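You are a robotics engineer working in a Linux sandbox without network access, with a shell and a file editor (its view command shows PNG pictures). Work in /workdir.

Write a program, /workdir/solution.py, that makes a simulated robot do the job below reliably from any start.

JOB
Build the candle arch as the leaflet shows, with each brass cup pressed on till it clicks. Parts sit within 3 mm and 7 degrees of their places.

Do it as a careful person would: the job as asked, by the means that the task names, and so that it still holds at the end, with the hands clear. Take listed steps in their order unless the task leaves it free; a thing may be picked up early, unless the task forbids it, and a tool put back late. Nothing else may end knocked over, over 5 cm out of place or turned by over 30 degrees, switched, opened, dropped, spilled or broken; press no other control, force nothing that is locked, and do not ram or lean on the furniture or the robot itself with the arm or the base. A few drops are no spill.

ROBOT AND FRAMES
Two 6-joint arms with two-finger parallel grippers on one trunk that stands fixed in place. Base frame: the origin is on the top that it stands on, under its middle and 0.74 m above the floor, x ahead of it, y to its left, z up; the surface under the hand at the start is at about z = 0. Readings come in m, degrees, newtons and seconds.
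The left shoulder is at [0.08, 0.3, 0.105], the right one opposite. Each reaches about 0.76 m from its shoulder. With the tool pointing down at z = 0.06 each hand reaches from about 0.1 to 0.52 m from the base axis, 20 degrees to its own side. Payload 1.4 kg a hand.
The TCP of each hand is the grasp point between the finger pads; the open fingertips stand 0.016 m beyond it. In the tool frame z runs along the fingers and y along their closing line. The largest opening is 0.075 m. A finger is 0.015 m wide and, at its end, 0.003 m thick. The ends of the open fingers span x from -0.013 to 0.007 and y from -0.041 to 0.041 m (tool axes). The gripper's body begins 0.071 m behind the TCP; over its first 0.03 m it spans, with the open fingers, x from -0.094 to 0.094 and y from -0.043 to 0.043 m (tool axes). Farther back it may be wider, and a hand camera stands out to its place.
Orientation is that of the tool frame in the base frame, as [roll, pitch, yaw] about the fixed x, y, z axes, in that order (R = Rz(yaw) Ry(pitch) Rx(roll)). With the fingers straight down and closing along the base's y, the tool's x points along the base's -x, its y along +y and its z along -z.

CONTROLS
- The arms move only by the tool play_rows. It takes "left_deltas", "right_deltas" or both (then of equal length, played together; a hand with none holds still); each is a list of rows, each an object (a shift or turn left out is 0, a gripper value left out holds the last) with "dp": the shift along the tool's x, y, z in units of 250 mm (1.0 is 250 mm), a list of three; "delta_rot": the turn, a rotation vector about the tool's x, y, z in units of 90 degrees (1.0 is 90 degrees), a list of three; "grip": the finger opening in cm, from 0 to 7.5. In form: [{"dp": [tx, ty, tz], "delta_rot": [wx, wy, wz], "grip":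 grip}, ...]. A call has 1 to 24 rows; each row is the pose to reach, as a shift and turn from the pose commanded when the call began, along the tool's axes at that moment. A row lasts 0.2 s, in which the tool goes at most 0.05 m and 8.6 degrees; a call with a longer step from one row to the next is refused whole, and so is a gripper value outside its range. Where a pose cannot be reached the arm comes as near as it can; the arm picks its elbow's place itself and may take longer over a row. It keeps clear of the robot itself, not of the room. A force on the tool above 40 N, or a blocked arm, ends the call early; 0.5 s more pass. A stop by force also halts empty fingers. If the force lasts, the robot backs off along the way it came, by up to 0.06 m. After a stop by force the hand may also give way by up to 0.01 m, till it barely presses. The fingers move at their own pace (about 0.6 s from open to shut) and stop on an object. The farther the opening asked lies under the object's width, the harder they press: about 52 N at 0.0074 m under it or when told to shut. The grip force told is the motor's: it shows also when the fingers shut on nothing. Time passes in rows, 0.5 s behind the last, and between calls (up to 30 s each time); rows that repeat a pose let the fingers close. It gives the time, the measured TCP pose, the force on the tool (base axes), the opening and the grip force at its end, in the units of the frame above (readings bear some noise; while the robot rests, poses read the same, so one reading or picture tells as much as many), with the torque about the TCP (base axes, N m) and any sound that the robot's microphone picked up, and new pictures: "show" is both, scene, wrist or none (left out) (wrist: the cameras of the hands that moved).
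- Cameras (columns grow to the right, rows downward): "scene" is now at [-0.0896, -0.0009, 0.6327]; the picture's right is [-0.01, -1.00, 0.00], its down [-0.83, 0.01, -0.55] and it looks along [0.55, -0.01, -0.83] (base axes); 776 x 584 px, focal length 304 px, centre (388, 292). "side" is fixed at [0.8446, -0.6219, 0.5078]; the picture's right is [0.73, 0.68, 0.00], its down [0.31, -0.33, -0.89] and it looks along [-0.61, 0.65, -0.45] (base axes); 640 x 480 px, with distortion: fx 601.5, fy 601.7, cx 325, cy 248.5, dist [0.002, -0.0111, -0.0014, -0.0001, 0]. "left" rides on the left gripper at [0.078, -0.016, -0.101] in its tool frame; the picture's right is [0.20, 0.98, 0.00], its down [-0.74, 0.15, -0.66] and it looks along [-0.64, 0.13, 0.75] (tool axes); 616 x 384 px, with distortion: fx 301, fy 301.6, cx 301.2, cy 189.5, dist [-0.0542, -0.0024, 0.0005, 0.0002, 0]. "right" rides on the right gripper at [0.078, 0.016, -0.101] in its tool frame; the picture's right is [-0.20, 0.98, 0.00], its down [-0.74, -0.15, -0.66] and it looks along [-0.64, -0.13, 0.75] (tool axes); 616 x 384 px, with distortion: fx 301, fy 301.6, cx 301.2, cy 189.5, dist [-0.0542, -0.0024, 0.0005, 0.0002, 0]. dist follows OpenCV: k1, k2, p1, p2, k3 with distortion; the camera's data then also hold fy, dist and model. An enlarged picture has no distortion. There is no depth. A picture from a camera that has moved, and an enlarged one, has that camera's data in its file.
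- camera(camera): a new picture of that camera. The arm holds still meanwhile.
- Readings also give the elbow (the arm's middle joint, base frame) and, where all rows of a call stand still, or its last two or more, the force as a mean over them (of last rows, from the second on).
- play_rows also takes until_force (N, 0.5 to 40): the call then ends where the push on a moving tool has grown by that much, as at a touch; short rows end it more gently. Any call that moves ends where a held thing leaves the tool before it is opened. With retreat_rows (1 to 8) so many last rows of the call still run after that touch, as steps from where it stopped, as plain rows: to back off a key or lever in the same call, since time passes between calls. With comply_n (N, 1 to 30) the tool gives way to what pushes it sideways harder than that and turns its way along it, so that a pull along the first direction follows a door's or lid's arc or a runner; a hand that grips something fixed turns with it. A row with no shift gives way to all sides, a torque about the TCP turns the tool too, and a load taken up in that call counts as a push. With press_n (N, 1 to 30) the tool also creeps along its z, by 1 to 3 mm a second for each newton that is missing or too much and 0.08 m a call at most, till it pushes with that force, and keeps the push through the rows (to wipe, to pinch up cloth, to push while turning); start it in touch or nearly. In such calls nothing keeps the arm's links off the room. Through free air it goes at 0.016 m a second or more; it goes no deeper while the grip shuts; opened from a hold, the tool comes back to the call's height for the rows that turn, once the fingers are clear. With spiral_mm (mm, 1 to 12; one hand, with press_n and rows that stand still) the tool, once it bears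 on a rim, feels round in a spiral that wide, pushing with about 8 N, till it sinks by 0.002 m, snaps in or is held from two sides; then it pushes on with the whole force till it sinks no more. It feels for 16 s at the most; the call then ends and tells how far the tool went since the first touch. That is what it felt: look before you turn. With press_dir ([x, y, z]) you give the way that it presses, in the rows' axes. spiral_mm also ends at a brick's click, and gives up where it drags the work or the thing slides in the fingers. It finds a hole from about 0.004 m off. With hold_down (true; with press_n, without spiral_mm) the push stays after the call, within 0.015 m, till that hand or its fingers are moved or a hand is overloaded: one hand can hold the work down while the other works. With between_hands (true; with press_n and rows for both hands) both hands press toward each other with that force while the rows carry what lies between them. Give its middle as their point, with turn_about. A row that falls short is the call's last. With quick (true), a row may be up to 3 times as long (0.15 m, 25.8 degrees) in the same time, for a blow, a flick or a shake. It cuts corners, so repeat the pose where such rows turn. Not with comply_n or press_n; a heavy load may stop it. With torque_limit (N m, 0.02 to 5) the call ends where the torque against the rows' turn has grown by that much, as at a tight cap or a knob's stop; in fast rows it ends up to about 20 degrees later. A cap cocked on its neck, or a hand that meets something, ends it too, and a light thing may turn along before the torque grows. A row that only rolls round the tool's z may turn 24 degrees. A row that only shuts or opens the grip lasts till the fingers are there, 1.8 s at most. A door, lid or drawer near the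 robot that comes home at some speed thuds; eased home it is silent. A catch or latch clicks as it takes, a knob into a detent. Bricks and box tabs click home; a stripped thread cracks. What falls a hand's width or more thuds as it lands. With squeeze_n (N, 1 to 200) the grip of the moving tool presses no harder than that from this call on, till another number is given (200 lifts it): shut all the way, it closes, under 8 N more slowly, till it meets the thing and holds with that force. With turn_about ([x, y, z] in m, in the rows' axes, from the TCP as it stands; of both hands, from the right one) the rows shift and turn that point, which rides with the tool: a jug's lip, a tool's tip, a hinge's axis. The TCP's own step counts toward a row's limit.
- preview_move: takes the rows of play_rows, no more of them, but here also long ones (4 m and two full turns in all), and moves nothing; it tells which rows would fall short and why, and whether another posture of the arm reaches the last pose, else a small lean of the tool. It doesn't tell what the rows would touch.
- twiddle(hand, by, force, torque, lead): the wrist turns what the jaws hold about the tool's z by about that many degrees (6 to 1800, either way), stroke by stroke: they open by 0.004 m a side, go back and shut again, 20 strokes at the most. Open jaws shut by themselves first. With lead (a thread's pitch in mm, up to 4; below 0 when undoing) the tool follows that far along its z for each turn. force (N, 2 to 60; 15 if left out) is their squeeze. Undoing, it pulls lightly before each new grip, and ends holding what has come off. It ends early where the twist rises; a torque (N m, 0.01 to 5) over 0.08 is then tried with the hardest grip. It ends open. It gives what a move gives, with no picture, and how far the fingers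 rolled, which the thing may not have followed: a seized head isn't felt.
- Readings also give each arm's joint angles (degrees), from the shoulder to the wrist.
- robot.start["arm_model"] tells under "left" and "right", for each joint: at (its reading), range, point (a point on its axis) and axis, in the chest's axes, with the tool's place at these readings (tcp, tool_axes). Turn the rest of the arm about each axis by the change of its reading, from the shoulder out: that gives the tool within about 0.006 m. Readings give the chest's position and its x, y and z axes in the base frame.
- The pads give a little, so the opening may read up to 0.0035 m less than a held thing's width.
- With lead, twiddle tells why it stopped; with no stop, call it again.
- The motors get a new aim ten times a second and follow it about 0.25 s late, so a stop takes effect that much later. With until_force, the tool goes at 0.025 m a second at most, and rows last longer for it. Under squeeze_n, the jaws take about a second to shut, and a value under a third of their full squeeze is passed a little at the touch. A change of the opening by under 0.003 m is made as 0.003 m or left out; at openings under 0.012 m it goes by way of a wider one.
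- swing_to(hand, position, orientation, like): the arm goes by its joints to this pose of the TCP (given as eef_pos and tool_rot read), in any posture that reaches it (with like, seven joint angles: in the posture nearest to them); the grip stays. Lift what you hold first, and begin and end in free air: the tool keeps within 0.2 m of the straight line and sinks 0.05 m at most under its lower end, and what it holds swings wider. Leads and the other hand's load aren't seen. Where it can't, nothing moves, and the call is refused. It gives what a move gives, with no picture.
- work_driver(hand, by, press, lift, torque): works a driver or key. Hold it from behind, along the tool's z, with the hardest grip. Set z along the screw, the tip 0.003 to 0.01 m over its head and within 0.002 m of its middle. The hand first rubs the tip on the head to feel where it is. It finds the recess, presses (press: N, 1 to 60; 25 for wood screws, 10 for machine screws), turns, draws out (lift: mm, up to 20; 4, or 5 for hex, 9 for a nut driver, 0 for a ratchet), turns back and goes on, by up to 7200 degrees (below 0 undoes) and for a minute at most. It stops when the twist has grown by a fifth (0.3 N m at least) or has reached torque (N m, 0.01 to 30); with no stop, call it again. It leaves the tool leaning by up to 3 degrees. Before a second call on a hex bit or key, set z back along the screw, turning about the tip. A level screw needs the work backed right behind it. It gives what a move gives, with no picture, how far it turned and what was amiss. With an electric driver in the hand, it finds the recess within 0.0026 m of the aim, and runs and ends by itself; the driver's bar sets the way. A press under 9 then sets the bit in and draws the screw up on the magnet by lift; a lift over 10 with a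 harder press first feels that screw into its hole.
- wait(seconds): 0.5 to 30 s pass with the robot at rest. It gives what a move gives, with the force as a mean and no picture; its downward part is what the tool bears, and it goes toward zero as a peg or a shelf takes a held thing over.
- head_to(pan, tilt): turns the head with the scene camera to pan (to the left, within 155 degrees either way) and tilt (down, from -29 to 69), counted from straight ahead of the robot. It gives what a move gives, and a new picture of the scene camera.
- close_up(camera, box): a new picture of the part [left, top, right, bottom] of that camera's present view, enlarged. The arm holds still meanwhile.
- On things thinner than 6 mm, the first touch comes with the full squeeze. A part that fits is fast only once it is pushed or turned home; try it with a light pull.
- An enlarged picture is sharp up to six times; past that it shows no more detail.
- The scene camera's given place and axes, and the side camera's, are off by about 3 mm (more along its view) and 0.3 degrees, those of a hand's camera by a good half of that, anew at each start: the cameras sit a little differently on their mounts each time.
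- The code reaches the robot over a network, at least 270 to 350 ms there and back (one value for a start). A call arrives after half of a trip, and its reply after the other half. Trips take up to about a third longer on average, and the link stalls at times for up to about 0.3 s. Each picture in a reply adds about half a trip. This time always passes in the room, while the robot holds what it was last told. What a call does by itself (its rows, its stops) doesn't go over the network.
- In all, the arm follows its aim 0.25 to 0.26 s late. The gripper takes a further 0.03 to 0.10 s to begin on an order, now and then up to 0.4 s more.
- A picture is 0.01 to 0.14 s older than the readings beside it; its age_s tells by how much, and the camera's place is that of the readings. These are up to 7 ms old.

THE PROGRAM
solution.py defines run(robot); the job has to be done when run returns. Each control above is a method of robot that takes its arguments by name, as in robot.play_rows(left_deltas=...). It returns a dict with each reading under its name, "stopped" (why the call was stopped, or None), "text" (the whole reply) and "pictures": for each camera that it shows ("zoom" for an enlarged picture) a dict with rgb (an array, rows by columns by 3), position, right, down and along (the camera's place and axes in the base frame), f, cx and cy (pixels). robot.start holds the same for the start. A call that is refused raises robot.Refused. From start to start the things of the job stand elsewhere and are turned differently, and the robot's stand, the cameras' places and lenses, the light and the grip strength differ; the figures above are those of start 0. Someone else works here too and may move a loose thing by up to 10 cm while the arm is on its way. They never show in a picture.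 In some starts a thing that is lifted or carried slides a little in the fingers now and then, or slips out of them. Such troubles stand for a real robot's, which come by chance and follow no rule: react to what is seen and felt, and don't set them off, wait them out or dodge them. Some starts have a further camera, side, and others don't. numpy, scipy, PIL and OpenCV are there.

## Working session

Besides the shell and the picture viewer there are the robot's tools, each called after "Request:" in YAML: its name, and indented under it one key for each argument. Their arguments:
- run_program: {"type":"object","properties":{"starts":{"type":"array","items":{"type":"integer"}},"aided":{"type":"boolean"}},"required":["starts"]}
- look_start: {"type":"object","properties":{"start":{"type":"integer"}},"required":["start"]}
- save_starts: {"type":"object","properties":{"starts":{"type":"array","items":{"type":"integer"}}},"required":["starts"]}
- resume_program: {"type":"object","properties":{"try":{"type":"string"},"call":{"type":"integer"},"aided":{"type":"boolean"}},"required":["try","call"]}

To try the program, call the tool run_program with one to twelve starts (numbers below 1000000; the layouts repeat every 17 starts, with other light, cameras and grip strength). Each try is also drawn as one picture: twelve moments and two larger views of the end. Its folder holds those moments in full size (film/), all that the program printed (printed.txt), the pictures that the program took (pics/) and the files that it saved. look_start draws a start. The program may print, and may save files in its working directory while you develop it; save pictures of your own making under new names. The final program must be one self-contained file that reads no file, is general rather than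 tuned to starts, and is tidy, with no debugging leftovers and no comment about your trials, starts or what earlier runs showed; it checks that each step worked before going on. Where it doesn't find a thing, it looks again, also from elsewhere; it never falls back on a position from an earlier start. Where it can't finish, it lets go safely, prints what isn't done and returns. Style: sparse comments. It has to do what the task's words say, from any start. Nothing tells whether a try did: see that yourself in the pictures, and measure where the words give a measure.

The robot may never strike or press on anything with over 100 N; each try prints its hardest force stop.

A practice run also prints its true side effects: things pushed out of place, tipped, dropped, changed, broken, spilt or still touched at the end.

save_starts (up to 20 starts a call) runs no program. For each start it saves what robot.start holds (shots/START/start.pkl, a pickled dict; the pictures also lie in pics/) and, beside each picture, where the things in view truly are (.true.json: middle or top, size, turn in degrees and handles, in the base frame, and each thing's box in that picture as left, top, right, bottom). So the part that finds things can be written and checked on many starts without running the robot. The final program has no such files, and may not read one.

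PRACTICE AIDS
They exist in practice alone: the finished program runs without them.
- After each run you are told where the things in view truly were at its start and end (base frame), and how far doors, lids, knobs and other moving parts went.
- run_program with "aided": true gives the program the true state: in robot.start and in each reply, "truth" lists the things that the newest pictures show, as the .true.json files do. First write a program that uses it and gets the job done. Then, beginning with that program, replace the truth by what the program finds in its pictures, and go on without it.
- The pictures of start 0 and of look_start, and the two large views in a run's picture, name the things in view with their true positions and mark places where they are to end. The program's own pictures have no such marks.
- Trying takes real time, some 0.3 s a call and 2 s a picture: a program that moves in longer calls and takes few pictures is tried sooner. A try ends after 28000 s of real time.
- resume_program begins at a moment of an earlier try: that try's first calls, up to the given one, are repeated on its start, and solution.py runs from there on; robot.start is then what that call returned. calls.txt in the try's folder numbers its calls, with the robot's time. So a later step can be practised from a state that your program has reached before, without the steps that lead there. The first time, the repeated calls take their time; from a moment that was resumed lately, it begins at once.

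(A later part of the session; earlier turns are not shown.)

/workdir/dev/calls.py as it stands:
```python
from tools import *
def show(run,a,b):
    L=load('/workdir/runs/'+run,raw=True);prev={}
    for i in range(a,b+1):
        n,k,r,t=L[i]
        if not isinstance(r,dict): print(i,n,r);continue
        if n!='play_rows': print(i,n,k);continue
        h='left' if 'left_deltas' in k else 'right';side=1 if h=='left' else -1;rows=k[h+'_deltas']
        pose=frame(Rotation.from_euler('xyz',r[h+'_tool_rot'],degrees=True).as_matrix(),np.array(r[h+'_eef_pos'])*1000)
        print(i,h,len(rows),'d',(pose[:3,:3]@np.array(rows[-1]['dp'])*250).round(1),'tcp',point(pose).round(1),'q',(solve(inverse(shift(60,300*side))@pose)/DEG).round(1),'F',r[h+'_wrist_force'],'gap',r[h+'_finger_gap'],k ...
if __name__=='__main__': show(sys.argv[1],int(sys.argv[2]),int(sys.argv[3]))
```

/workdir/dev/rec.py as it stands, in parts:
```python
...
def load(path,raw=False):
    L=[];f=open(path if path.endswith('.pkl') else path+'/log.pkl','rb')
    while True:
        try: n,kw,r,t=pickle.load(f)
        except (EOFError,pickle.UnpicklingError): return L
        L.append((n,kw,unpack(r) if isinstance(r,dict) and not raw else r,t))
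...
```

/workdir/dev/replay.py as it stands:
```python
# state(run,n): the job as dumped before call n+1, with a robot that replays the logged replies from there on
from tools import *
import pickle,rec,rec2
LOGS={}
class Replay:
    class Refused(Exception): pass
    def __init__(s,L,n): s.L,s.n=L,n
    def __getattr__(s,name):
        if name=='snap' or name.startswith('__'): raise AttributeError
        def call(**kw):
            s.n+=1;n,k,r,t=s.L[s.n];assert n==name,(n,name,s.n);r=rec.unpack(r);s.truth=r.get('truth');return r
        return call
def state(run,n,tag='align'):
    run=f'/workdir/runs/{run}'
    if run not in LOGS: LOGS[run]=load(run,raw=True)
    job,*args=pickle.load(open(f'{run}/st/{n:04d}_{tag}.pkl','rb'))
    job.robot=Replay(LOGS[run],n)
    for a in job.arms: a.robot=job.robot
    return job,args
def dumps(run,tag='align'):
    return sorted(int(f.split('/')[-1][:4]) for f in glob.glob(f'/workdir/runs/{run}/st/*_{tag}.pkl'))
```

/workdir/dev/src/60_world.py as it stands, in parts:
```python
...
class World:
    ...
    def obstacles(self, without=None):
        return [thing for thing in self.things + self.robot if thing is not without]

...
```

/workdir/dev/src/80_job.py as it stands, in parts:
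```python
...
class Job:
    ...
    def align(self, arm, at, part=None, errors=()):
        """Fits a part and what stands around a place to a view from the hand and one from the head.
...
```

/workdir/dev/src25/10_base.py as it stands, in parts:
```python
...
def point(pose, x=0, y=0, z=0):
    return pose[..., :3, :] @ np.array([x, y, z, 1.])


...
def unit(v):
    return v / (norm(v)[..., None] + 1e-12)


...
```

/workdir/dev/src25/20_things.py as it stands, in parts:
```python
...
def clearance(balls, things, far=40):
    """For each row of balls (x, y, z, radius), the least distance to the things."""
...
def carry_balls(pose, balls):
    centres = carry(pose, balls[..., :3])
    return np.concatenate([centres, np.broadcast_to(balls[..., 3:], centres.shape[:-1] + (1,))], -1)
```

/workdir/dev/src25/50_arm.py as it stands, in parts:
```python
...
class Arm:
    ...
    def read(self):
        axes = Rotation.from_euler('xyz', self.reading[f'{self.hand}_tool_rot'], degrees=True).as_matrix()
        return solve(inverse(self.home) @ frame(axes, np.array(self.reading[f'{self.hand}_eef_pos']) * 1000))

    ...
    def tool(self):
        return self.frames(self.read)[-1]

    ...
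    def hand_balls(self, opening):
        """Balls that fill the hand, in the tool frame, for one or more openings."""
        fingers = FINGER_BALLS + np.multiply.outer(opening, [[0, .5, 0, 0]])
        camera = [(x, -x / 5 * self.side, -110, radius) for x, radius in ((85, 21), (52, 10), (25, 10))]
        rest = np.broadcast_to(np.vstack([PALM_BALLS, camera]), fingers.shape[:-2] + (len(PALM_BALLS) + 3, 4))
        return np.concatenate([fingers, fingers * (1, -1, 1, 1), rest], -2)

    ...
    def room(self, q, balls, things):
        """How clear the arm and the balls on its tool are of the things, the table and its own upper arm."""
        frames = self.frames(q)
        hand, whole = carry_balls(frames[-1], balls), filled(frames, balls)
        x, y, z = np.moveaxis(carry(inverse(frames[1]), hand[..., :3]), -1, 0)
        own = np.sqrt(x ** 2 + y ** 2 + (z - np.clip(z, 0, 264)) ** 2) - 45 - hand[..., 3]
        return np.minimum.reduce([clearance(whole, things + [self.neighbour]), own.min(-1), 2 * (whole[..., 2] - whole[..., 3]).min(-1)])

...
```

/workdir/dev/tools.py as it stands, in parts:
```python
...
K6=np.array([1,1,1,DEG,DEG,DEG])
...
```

```bash
cd /workdir; grep -v "    fit \|filled\|review \|fixture \|near \|\[fit" runs/042_start298/dbg.txt | awk -F' ' '{n=substr($1,2)+0; if(n>=53&&n<=95)print}' | cut -c1-200; echo; grep -v "    fit \|filled\|review \|fixture \|near \|\[fit\|BEST\|search" runs/042_start299/dbg.txt | awk -F' ' '{n=substr($1,2)+0; if(n>=77&&n<=260||n>=350&&n<=490)print}' | cut -c1-200; ls runs/042_start298/*.jpg
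```

```text
c53 Trying: TEST DROP star [169. 352. 168.]
c55 Trying again: the star left the fingers.
c63    BEST star [259.8  94.9  45. ] 0 [(0.0, -29.1, 0), (0.0, -29.1, 0)] 2
c63    BEST heart [267.3 184.2  40. ] 0 [(0.19, -18.8, 0), (0.15, -22.9, 0)] 2
c63    BEST heart [251.6   5.2  40. ] 0 [(0.18, -10.8, 0), (0.15, -13.6, 0)] 2
c63    BEST star [243.5 313.8  37.9] 27 [(0.54, 40.5, 27), (0.59, 38.8, 26), (0.44, 18.1, 91), (0.38, 8.3, 59)] 5
c63    BEST star [247.5 314.9  34.2] 35 [(0.6, 25.9, 35), (0.55, 22.1, 35), (0.44, 17.8, 91), (0.52, 16.1, 26)] 9
c63    BEST star [243.1 315.   39. ] 29 [(0.55, 41.5, 29), (0.55, 41.0, 29), (0.51, 36.0, 26), (0.49, 31.5, 50)] 25
c63    BEST heart [218.9 307.4  34.1] 2 [(0.68, 39.7, 2), (0.53, 26.3, 90), (0.9, 24.0, 16), (0.68, 21.3, 35)] 4
c63 search: missing ['star'] looks at [[244.0, 314.0, 38.0]]
c63    BEST star [259.8  94.9  45. ] 0 [(0.0, -29.1, 0), (0.0, -29.1, 0)] 2
c63    BEST heart [267.3 184.2  40. ] 0 [(0.19, -18.8, 0), (0.15, -22.9, 0)] 2
c63    BEST heart [251.6   5.2  40. ] 0 [(0.18, -10.8, 0), (0.15, -13.6, 0)] 2
c63    BEST star [239.4 310.9  45.6] 26 [(0.54, 40.9, 26), (0.54, 40.8, 26), (0.54, 39.9, 32), (0.54, 31.2, 28)] 25
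c63    BEST star [249.7 329.3  21.2] 91 [(0.48, 18.6, 91), (0.47, 17.7, 92), (0.47, 17.7, 91), (0.44, 17.7, 91)] 25
c63    BEST star [245.6 319.1  38.9] 43 [(0.66, 39.0, 43), (0.63, 35.3, 43), (0.5, 34.3, 27), (0.59, 31.4, 35)] 13
c63    BEST heart [224.  305.2  35.3] 20 [(0.5, 16.7, 20), (0.49, 16.3, 20), (0.49, 15.7, 22), (0.42, 12.0, 0)] 25
c63 search: missing [] looks at []
c63 plan star left 35 cost 25.9 direct
c66 seize star [246.2 318.7  38.8] moved [ 0.6 -0.4 -0. ] share [0.35, 0.43] q [ 54. -24.  48.  65. -33. -19.] open 6.0
c69 Trying again: the fingers met something on the way to the star.
c78    BEST star [259.8  94.9  45. ] 0 [(0.0, -29.1, 0), (0.0, -29.1, 0)] 2
c78    BEST heart [267.3 184.2  40. ] 0 [(0.19, -18.7, 0), (0.15, -23.8, 0)] 2
c78    BEST heart [251.5   5.2  40. ] 0 [(0.18, -10.9, 0), (0.15, -13.3, 0)] 2
c78    BEST star [255.5 332.2  12.7] 91 [(0.6, 54.1, 91), (0.6, 28.2, 91), (0.38, 2.9, 70), (0.32, 1.2, 21)] 5
c78    BEST heart [218.3 317.   31.2] 12 [(0.83, 55.3, 12), (0.35, 6.1, 71)] 2
c78 search: missing [] looks at [[256.0, 332.0, 13.0], [218.0, 317.0, 31.0]]
c82    BEST star [259.8  94.9  45. ] 0 [(0.0, -29.1, 0), (0.0, -29.1, 0)] 2
c82    BEST heart [267.3 184.4  39.8] 0 [(0.18, -27.6, 0), (0.14, -34.7, 0)] 2
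c82    BEST heart [251.5   5.2  40. ] 0 [(0.18, -10.9, 0), (0.15, -13.3, 0)] 2
c82    BEST star [255.6 332.1  12.7] 91 [(0.64, 111.5, 91), (0.64, 76.2, 92), (0.33, 3.2, 20), (0.26, -2.4, 33)] 5
c82    BEST heart [217.7 315.8  33.1] 14 [(0.89, 153.0, 14), (0.75, 116.1, 18), (0.54, 68.6, 28), (0.51, 67.1, 1)] 8
c82 search: missing [] looks at []
c82 Trying again: there is no way to bring a star to its place.
c89 search: missing [] looks at []
c89 Trying again: there is no way to bring a star to its place.
c94 search: missing [] looks at []
c94 Trying again: there is no way to bring a star to its place.

c77 Trying: TEST DROP heart [212. 335. 171.]
c78   !! thud None
c79 Trying again: the heart left the fingers.
c92 plan heart left 38 cost 4.3 direct
c92     travel left 1 [40.  3.] 3.0 2.2
c95 seize heart [275.6 213.9  33.4] moved [-0.8  0.9 -0.6] share [0.94, 0.8] q [ 17.  -9.  42.  63. -29. -69.] open 12.0
c99   gap 10.6 miss [-0.1 -0.1  0. ] force [-0.7 -0.5 -0.1]
c103 aim heart share [[0.8, 0.93], [0.95, 0.98], [0.95, 0.98]] hold [-0.9  0.3  0.8  0.3  0.2 -0.5] foot [ 0.3 -0. ] at [ 2.  -1.1 45.4] q [-20.  18.   9.  67. -30. -71.]
c106 aim heart share [[0.8, 0.92], [0.94, 0.98], [0.94, 0.98]] hold [-0.  -0.1  0.3  0.2  0.2 -0.3] foot [-0.4  0.3] at [ 0.   0.9 22.5] q [-20.  20.  12.  63. -29. -71.]
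c107   above [-0.2 -0.1 16.9] [ 1.5  0.  -0.6]
c108   lowered 7 5 False [ 0.3 -0.1  7.7] [0.2 0.3 0.8]
c109   lowered -4 7 False [ 1.5 -0.8 -1.1] [-1.   3.   4.8]
c114   left [0.87, 0.93] 0.0 [-0.2  0.1 -0.3 -0.2  0.1 -0.2] foot [0.1 0.4]
c114 plan heart left 119 cost 119.6 relay
c114     travel left 22 [8. 4.] 4.0 4.8
c118 seize heart [383.1 347.3  17.4] moved [-0.7  0.  -0.2] share [0.31, 0.5] q [ 15.  32. -10.  81. -12.  46.] open 12.0
c126   gap 0.0 miss [-0.7 -0.3  1.8] force [ 0.   0.5 -0.4]
c126 Trying again: the fingers missed the heart.
c170 plan heart left 119 cost 98.0 relay
c173 seize heart [341.2 339.8  14.1] moved [-0.7 -0.7  0.3] share [0.77, 0.63] q [ 15.   2.  27.  59.   0. -85.] open 6.0
c177   gap 40.7 miss [-0.3  0.   0.6] force [-0.7 -0.2  2.7]
c183 put down [ 0.5  0.1 -0.3  0.  -0.2  0.2] [188. 422.   6.] 90 [ 0.2 -0.1  0.1]
c188   left [0.91, 0.0] 0.0 [ 1.   0.4 -0.9 -0.   0.2  0.1] foot [0. 0.]
c188 plan heart left 155 cost 52.0 direct
c192 seize heart [172.2 439.1   5.6] moved [ 1.2 -1.2  0.4] share [0.9, 0.44] q [100.  25.  27.  73. -23. -25.] open 12.0
c195 Trying again: the fingers met something on the way to the heart.
c211 plan heart left 155 cost 51.4 direct
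c214 seize heart [172.5 439.    5.9] moved [ 0.7 -0.6  0.3] share [0.9, 0.37] q [101.  23.  29.  72. -24. -27.] open 12.0
c218 Trying again: the fingers met something on the way to the heart.
c225 plan heart left 155 cost 51.7 direct
c228 seize heart [172.6 438.8   6.2] moved [ 0.7 -0.1  0.3] share [0.9, 0.38] q [101.  23.  28.  72. -23. -27.] open 12.0
c231 Trying again: the fingers met something on the way to the heart.
c238 plan heart left 159 cost 52.0 relay
c241 seize heart [172.7 439.6   6.4] moved [0.8 1.  0.2] share [0.94, 0.0] q [ 95.   7.  36.  66. -18. -36.] open 12.0
c245   gap 40.5 miss [-1.   0.1  0. ] force [-0.4  2.   2. ]
c252 put down [ 0.2 -0.7  1.6 -0.5  0.2  0.1] [ 430. -160.    0.] 0 [-0.9  0.5 -0.5]
c257   left [0.69, 0.94] 0.0 [ 0.2 -2.1  0.4  0.2  0.1 -1. ] foot [0.2 1. ]
c257 plan heart right 50 cost 4.2 direct
c353   left [0.75, 0.8] 0.6 [-0.2 -2.  -0.5  0.3 -0.2 -0.1] foot [-0.4  0.4]
c353 plan medium column left 159 cost 5.3 direct
c356 seize medium column [229.3  78.5  11.2] moved [-0.5  0.6  0.5] share [0.78, 0.81] q [-21.  12.  26.  61. -27. -61.] open 12.0
c363   gap 20.5 miss [0.5 0.5 1. ] force [ 2.2  5.9 21.1]
c368 aim medium column share [[0.79, 0.87], [0.64, 0.98], [0.64, 0.98]] hold [ 1.6  0.2 -3.7  0.6  0.7  0. ] foot [ 0.8 -0.5] at [ 1.7 -2.2 38.2] q [-29.  -6.  36.  12. -47.  38.]
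c371 aim medium column share [[0.79, 0.84], [0.69, 0.97], [0.69, 0.97]] hold [ 1.3  0.1 -0.1  0.   0.1  0. ] foot [ 0.9 -0.5] at [ 0.7  0.2 26.5] q [-27.  -5.  39.   8. -48.  39.]
c372   above [-0.2  0.4 19. ] [-0.5  0.4  0.5]
c373   lowered 9 5 True [ 4.4  5.9 17.3] [-0.4  0.5 -0.1]
c374   lowered 9 9 False [ 8.9  9.5 16. ] [-0.4  1.7  5.8]
c378 aim medium column share [[0.83, 0.83], [0.73, 0.98], [0.73, 0.98]] hold [-1.1 -0.1  0.3 -0.5  8.6  0. ] foot [-0.3 -0.4] at [-9.4 -6.6 25. ] q [-27.  -4.  38.   9. -48.  39.]
c378 Trying again: the medium column sits badly in the fingers.
c381 Trying again: the medium column left the fingers.
c411 plan medium column left 167 cost 25.4 relay
c414 seize medium column [408.8 127.2  11.3] moved [-0.1  0.2  0.5] share [0.67, 0.64] q [-22.  37. -23.  72. -11.   5.] open 12.0
c418   gap 20.5 miss [-0.5  0.1  1. ] force [-2.4  1.   0.8]
c424 put down [-0.6 -1.1  0.6 -0.1 -0.3  0.1] [131. 440.  11.] 90 [1.2 0.1 2.2]
c429   left [0.71, 0.0] 0.54 [ 1.  -5.6  0.6 -0.3  2.  -0.2] foot [0.2 0.3]
c429 plan medium column left 63 cost 7.7 direct
c432 seize medium column [169.2 434.1  11. ] moved [-1.7 -0.3  0.8] share [0.74, 0.0] q [27. 17. 20. 77. 15. 26.] open 12.0
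c437   gap 20.7 miss [-0.2 -0.4 -0.1] force [ 0.5 -0.3  1.5]
c442 aim medium column share [[0.84, 0.93], [0.87, 0.98], [0.87, 0.98]] hold [-1.4  0.2 -1.1 -0.1 -1.8  0. ] foot [-0.1  0.4] at [ 2.9 -1.8 44.8] q [-25.  19.   6.  62. -61.  93.]
c445 aim medium column share [[0.82, 0.93], [0.84, 0.96], [0.84, 0.96]] hold [ 0.1  0.1  0.  -0.1 -0.2  0. ] foot [-0.5 -0.3] at [-0.3 -0.4 23.9] q [-26.  20.   9.  57. -59.  91.]
c446   above [-0.7  0.1 18.2] [-0.2 -0.2  0.3]
c447   lowered 9 5 False [-1.9 -0.1  8. ] [-1.2  0.4  0.2]
c448   lowered -4 7 False [0.  0.1 0. ] [0.5 2.4 4.7]
c453   left [0.93, 0.85] 0.72 [ 0.   0.6 -0.   0.1 -0.2  0. ] foot [-0.1  0.9]
c453   lengths [38, 125, 28]
c453 Trying again: a medium column cannot be found.
c466 plan medium column left 352 cost 23.6 direct
c469 seize medium column [200.5 348.7  11.4] moved [-0.2 -0.1  0.2] share [0.81, 0.74] q [ 79.  -9.  48.  62. -24. -11.] open 6.0
c473   gap 20.3 miss [-0.5  0.2  0.2] force [-0.4 -1.7  0.5]
c478 aim medium column share [[0.85, 0.9], [0.0, 0.89], [0.0, 0.89]] hold [-0.6  0.2 -1.1 -0.3  0.7  0. ] foot [0.2 0.6] at [-0.9 -3.8 40.7] q [-46.  -3.  39.  -8. -45.  25.]
c482 aim medium column share [[0.71, 0.94], [0.0, 0.84], [0.0, 0.84]] hold [ 0.9  0.1  0.3 -0.4 -0.1  0. ] foot [ 0.2 -0.5] at [ 0.6 -0.8 24.3] q [-46.  -1.  43. -15. -45.  24.]
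c483   above [ 0.2 -0.3 19.5] [-0.6  0.5  0.5]
c484   lowered 9 5 False [ 0.1 -1.5  8.5] [ 1.8 -0.7  0.6]
c485   lowered -4 7 False [ 2.5 -1.   0.4] [-1.6  2.8  4.6]
c490   left [0.63, 0.9] 0.75 [-0.4  0.4  0.3  0.  -0.2  0. ] foot [-0.4  0.6]
c490   lengths [27, 86, 3]
c490 plan tall column left 50 cost 2.9 direct
runs/042_start298/fit_c46.jpg
runs/042_start298/fit_c66.jpg
```

```bash
cd /workdir/dev; export OMP_NUM_THREADS=1 OPENBLAS_NUM_THREADS=1; python3 calls.py 042_start299 192 197 | cut -c1-260;  python3 calls.py 042_start299 215 219 | cut -c1-260; cat > t_a.py <<'E'
from replay import *
def go(run,n,ns):
    job,args=state(run,n)
    arm,at,part,errs=args;A.print=lambda *a:None
    fit=job.align(*args);h=arm.hand
    print('zero',arm.zero.value/DEG,'stand',arm.stand.error.value/K6,part.middle)
    L=job.robot.L
    for n in ns:
        r=L[n][2];arm.reading=r
        print(n,'tool',point(arm.tool),'z',arm.tool[:3,2],'x',arm.tool[:3,0],r[h+'_wrist_force'],r[h+'_wrist_torque'],(r['stopped'] or '')[:20])
        b=carry_balls(arm.tool,arm.hand_balls(arm.gap));k=np.argsort(b[:,2]-b[:,3])[:3];print('  low',[(arm.hand_balls(arm.gap)[i].round().tolist(),float(round(b[i,2]-b[i,3],1))) for i in k])
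        print('  room',arm.room(arm.read[None],arm.hand_balls(arm.gap),job.world.obstacles(part)), 'part',clearance(b[None],[part]))
go('042_start299',190,(193,194,195))
go('042_start299',212,(215,216,217,218))
go('041_start277',679,(682,683))
E
ls ../runs/042_start299/st | grep "^0\(18\|19\|21\)"; python3 t_a.py; cd ..; python3 -c "
import cv2,numpy as np
ims=[cv2.resize(cv2.imread('runs/'+n+'.jpg'),None,fx=.8,fy=.8,interpolation=cv2.INTER_AREA) for n in ('042_start299/fit_c192','041_start277/fit_c681','042_start298/fit_c66')]
cv2.imwrite('dev/m.png',np.vstack(ims))"
```

```text
192 close_up {'camera': 'scene', 'box': [82, 302, 226, 411]}
193 left 1 d [ 1.5 -2.   3.6] tcp [113.7 483.9  32. ] q [ 99.4  24.5  27.   72.9 -23.2 -25.8] F [0.5, 1.0, -0.9] gap 0.0536    []
194 left 6 d [ 14.4 -13.3 -22. ] tcp [122.1 476.4  23.1] q [ 98.2  24.   30.3  69.5 -24.1 -27.5] F [-0.1, -1.3, 1.0] gap 0.0536 16 stopped in row 6 (left hand): the force on the tool changed   []
195 left 3 d [  6.6  -7.7 -10.4] tcp [122.3 476.2  23.1] q [ 98.2  24.2  30.3  69.5 -24.4 -27.2] F [0.5, -2.0, 2.8] gap 0.0536 16 stopped in row 3 (left hand): the force on the tool changed   []
196 wait {'seconds': 1.5}
197 left 4 d [ 0.8 -0.7 41.4] tcp [123.1 475.5  62.3] q [ 98.1  18.6  27.3  77.9 -24.5 -27.3] F [-0.2, 0.3, -1.5] gap 0.0536    []
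215 left 1 d [1.3 1.5 1.7] tcp [113.8 484.5  32.7] q [ 99.4  24.   27.1  72.6 -23.2 -26. ] F [0.0, -1.2, 0.4] gap 0.0536    []
216 left 1 d [ 0.9 -2.4  1.5] tcp [114.2 482.7  34.1] q [ 99.4  23.8  27.3  73.  -23.2 -26. ] F [-0.3, 0.0, -0.6] gap 0.0536    []
217 left 6 d [ 15.3 -13.  -21.6] tcp [124.3 473.2  22.9] q [ 97.6  23.5  31.1  69.1 -24.2 -27.4] F [0.4, -1.2, 0.1] gap 0.0536 16 stopped in row 6 (left hand): the force on the tool changed   []
218 left 3 d [ 4.6 -4.7 -9.9] tcp [125.2 473.1  23.4] q [ 97.6  23.4  31.2  69.1 -24.5 -27.6] F [0.9, 0.4, 0.7] gap 0.0536 16 stopped in row 3 (left hand): the force on the tool changed   []
219 wait {'seconds': 1.5}
0186_align.pkl
0190_align.pkl
0197_review.pkl
0212_align.pkl
zero [ 0.03  0.85  0.28  3.48 -0.49 -2.09] stand [21.47  0.32 -1.28  0.28  0.05  0.  ] [172.18 439.14   5.56]
193 tool [137.5  474.6   39.17] z [ 0.5  -0.5  -0.71] x [ 0.51 -0.5   0.7 ] [0.5, 1.0, -0.9] [-0.01, 0.0, -0.02] 
  low [([-6.0, -28.0, 14.0, 2.0], 23.4), ([-6.0, 28.0, 14.0, 2.0], 23.6), ([-80.0, -29.0, -83.0, 18.0], 24.0)]
  room [40.] part [21.3]
194 tool [145.8 466.9  30.3] z [ 0.5  -0.49 -0.71] x [ 0.51 -0.49  0.7 ] [-0.1, -1.3, 1.0] [0.02, 0.02, 0.01] stopped in row 6 (le
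  low [([-6.0, -28.0, 14.0, 2.0], 14.4), ([-6.0, 28.0, 14.0, 2.0], 14.8), ([-80.0, -29.0, -83.0, 18.0], 15.2)]
  room [28.74] part [8.2]
195 tool [146.   466.75  30.34] z [ 0.5  -0.49 -0.71] x [ 0.51 -0.49  0.7 ] [0.5, -2.0, 2.8] [0.27, 0.15, 0.1] stopped in row 3 (le
  low [([-6.0, -28.0, 14.0, 2.0], 14.6), ([-80.0, -29.0, -83.0, 18.0], 14.7), ([-6.0, 28.0, 14.0, 2.0], 14.8)]
  room [29.1] part [7.94]
zero [ 0.03  0.85  0.28  3.48 -0.49 -2.09] stand [21.47  0.32 -1.28  0.28  0.05  0.  ] [172.48 439.03   5.89]
215 tool [137.68 475.18  39.93] z [ 0.5  -0.49 -0.72] x [ 0.51 -0.5   0.7 ] [0.0, -1.2, 0.4] [0.01, -0.02, 0.02] 
  low [([-6.0, -28.0, 14.0, 2.0], 24.2), ([-6.0, 28.0, 14.0, 2.0], 24.2), ([-80.0, -29.0, -83.0, 18.0], 25.8)]
  room [40.] part [21.58]
216 tool [138.04 473.45  41.4 ] z [ 0.5  -0.49 -0.71] x [ 0.51 -0.5   0.7 ] [-0.3, 0.0, -0.6] [0.01, 0.01, 0.02] 
  low [([-6.0, -28.0, 14.0, 2.0], 25.6), ([-6.0, 28.0, 14.0, 2.0], 25.8), ([-80.0, -29.0, -83.0, 18.0], 26.6)]
  room [40.] part [21.91]
217 tool [148.   463.73  30.31] z [ 0.5  -0.5  -0.71] x [ 0.51 -0.5   0.7 ] [0.4, -1.2, 0.1] [-0.03, 0.01, 0.0] stopped in row 6 (le
  low [([-6.0, -28.0, 14.0, 2.0], 14.5), ([-6.0, 28.0, 14.0, 2.0], 14.8), ([-80.0, -29.0, -83.0, 18.0], 15.2)]
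  room [28.93] part [7.03]
218 tool [148.86 463.67  30.81] z [ 0.5  -0.5  -0.71] x [ 0.51 -0.5   0.7 ] [0.9, 0.4, 0.7] [-0.05, 0.0, 0.0] stopped in row 3 (le
  low [([-6.0, -28.0, 14.0, 2.0], 15.0), ([-6.0, 28.0, 14.0, 2.0], 15.3), ([-80.0, -29.0, -83.0, 18.0], 15.3)]
  room [30.02] part [6.57]
zero [-0.02  0.62  0.18  1.74 -0.92  5.89] stand [ 6.59 -1.86 -0.72  0.01  0.24 -0.  ] [166.11  63.03   5.54]
682 tool [193.53  34.2   47.11] z [-0.34  0.38 -0.86] x [-0.57  0.64  0.51] [0.9, -0.6, -0.4] [-0.03, 0.02, 0.06] 
  low [([-6.0, 28.0, 14.0, 2.0], 30.2), ([-6.0, -28.0, 14.0, 2.0], 30.4), ([0.0, 28.0, 14.0, 2.0], 33.0)]
  room [28.94] part [22.68]
683 tool [188.32  41.21  29.55] z [-0.33  0.38 -0.87] x [-0.58  0.65  0.5 ] [-0.5, -1.2, 3.7] [-0.15, -0.39, -0.1] stopped in row 6 (ri
  low [([-6.0, -28.0, 14.0, 2.0], 12.7), ([-6.0, 28.0, 14.0, 2.0], 12.8), ([0.0, -28.0, 14.0, 2.0], 15.4)]
  room [16.77] part [5.05]
```

View /workdir/dev/m.png

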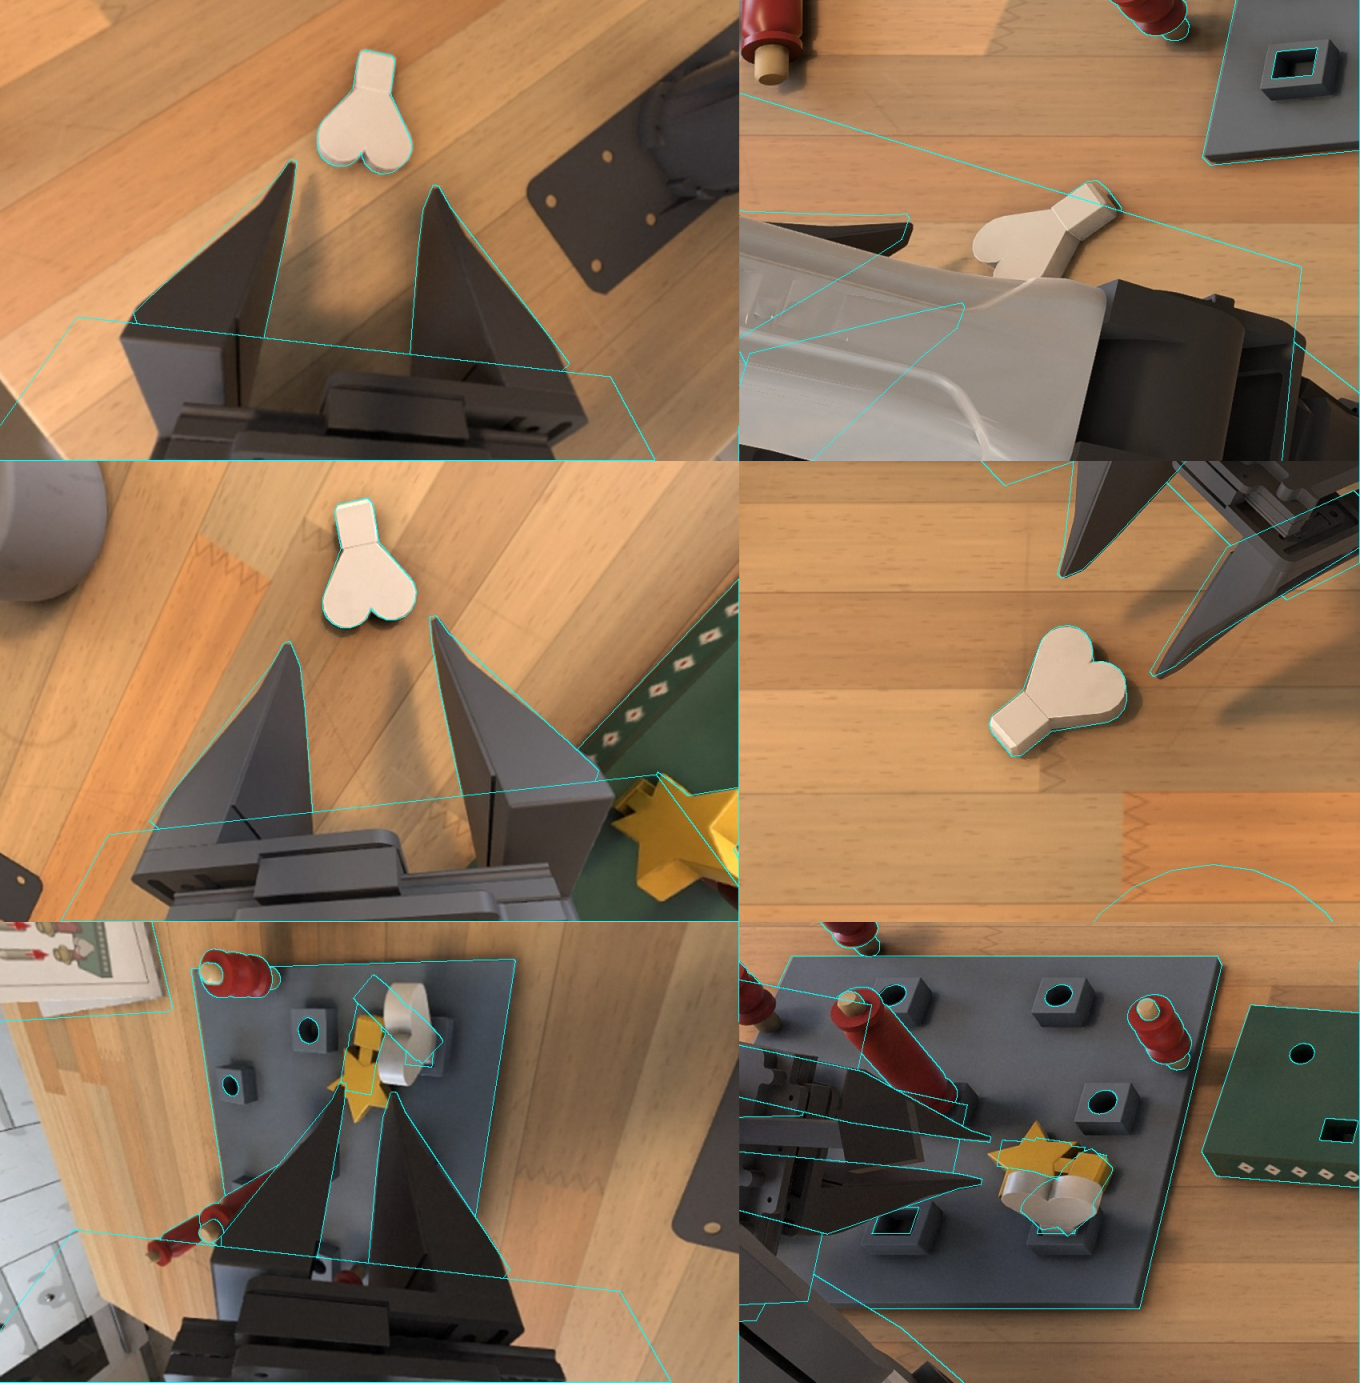

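```bash
cd /workdir/dev; export OMP_NUM_THREADS=1 OPENBLAS_NUM_THREADS=1; grep -n "FINGERS\|^PALM\|^CAMERAS\|^WRIST\|^FOREARM" -A3 src/20_things.py | cut -c1-220; cat > t_b.py <<'E'
# pick head zooms in which the gripper is seen along its y axis; draw the balls
from replay import *
import glob
A.print=lambda *a:None
best=[]
for run in ('042_start305','042_start302','042_start290'):
    for n in dumps(run):
        job,args=pickle.load(open(f'/workdir/runs/{run}/st/{n:04d}_align.pkl','rb'))[0],None
        x=pickle.load(open(f'/workdir/runs/{run}/st/{n:04d}_align.pkl','rb'));arm=x[1];t=arm.tool
        ray=unit(point(t)-arm.head);best.append((abs(ray@t[:3,1]),run,n,arm.hand))
best.sort(reverse=True);print(best[:8])
E
python3 t_b.py
```

```text
108:FOREARM = Shape('forearm', 'robot', [block(125, 0, 320, 76, 20, 100)])
109:WRIST = Shape('wrist', 'robot', [block(20, 0, 120, 76, -80, 80)])
110:PALM = Shape('palm', 'robot', [block(-42, 0, 102, 120, -60, -110)])
111:CAMERAS = {side: Shape('camera', 'robot', [block(86, -17 * side, 34, 30, -127, -93), np.vstack([
112-    block(0, 0, 12, 12, -122, -110), block(80, -16 * side, 12, 12, -115, -103)])]) for side in (1, -1)}
113-FINGER_CUTS = [[(x, y, z) for x in (back, 8.1) for y in (inner, outer)] for z, inner, outer, back in (
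114-    (13.6, -.45, 1.75, -3.9), (1.6, -.25, 3.9, -15.8), (-13.9, .55, 6.7, -29.5), (-48, 3.4, 21, -63), (-57, 3.2, 24, -69))]
115:FINGERS = {side: Shape('finger', 'robot', [np.vstack(FINGER_CUTS[k:k + 3]) * (1, side, 1) for k in range(3)]) for side in (1, -1)}
116-
117-
118-# ---------------------------------------------------------------- things
[(np.float64(0.7313732169700594), '042_start305', 555, 'left'), (np.float64(0.7295220006075155), '042_start302', 646, 'right'), (np.float64(0.7250168762429656), '042_start305', 662, 'right'), (np.float64(0.7234825573532443), '042_start305', 571, 'left'), (np.float64(0.7213817102725245), '042_start302', 638, 'right'), (np.float64(0.7211420868496885), '042_start302', 658, 'right'), (np.float64(0.7187973117708177), '042_start305', 609, 'left'), (np.float64(0.7174840622055689), '042_start305', 622, 'left')]
```

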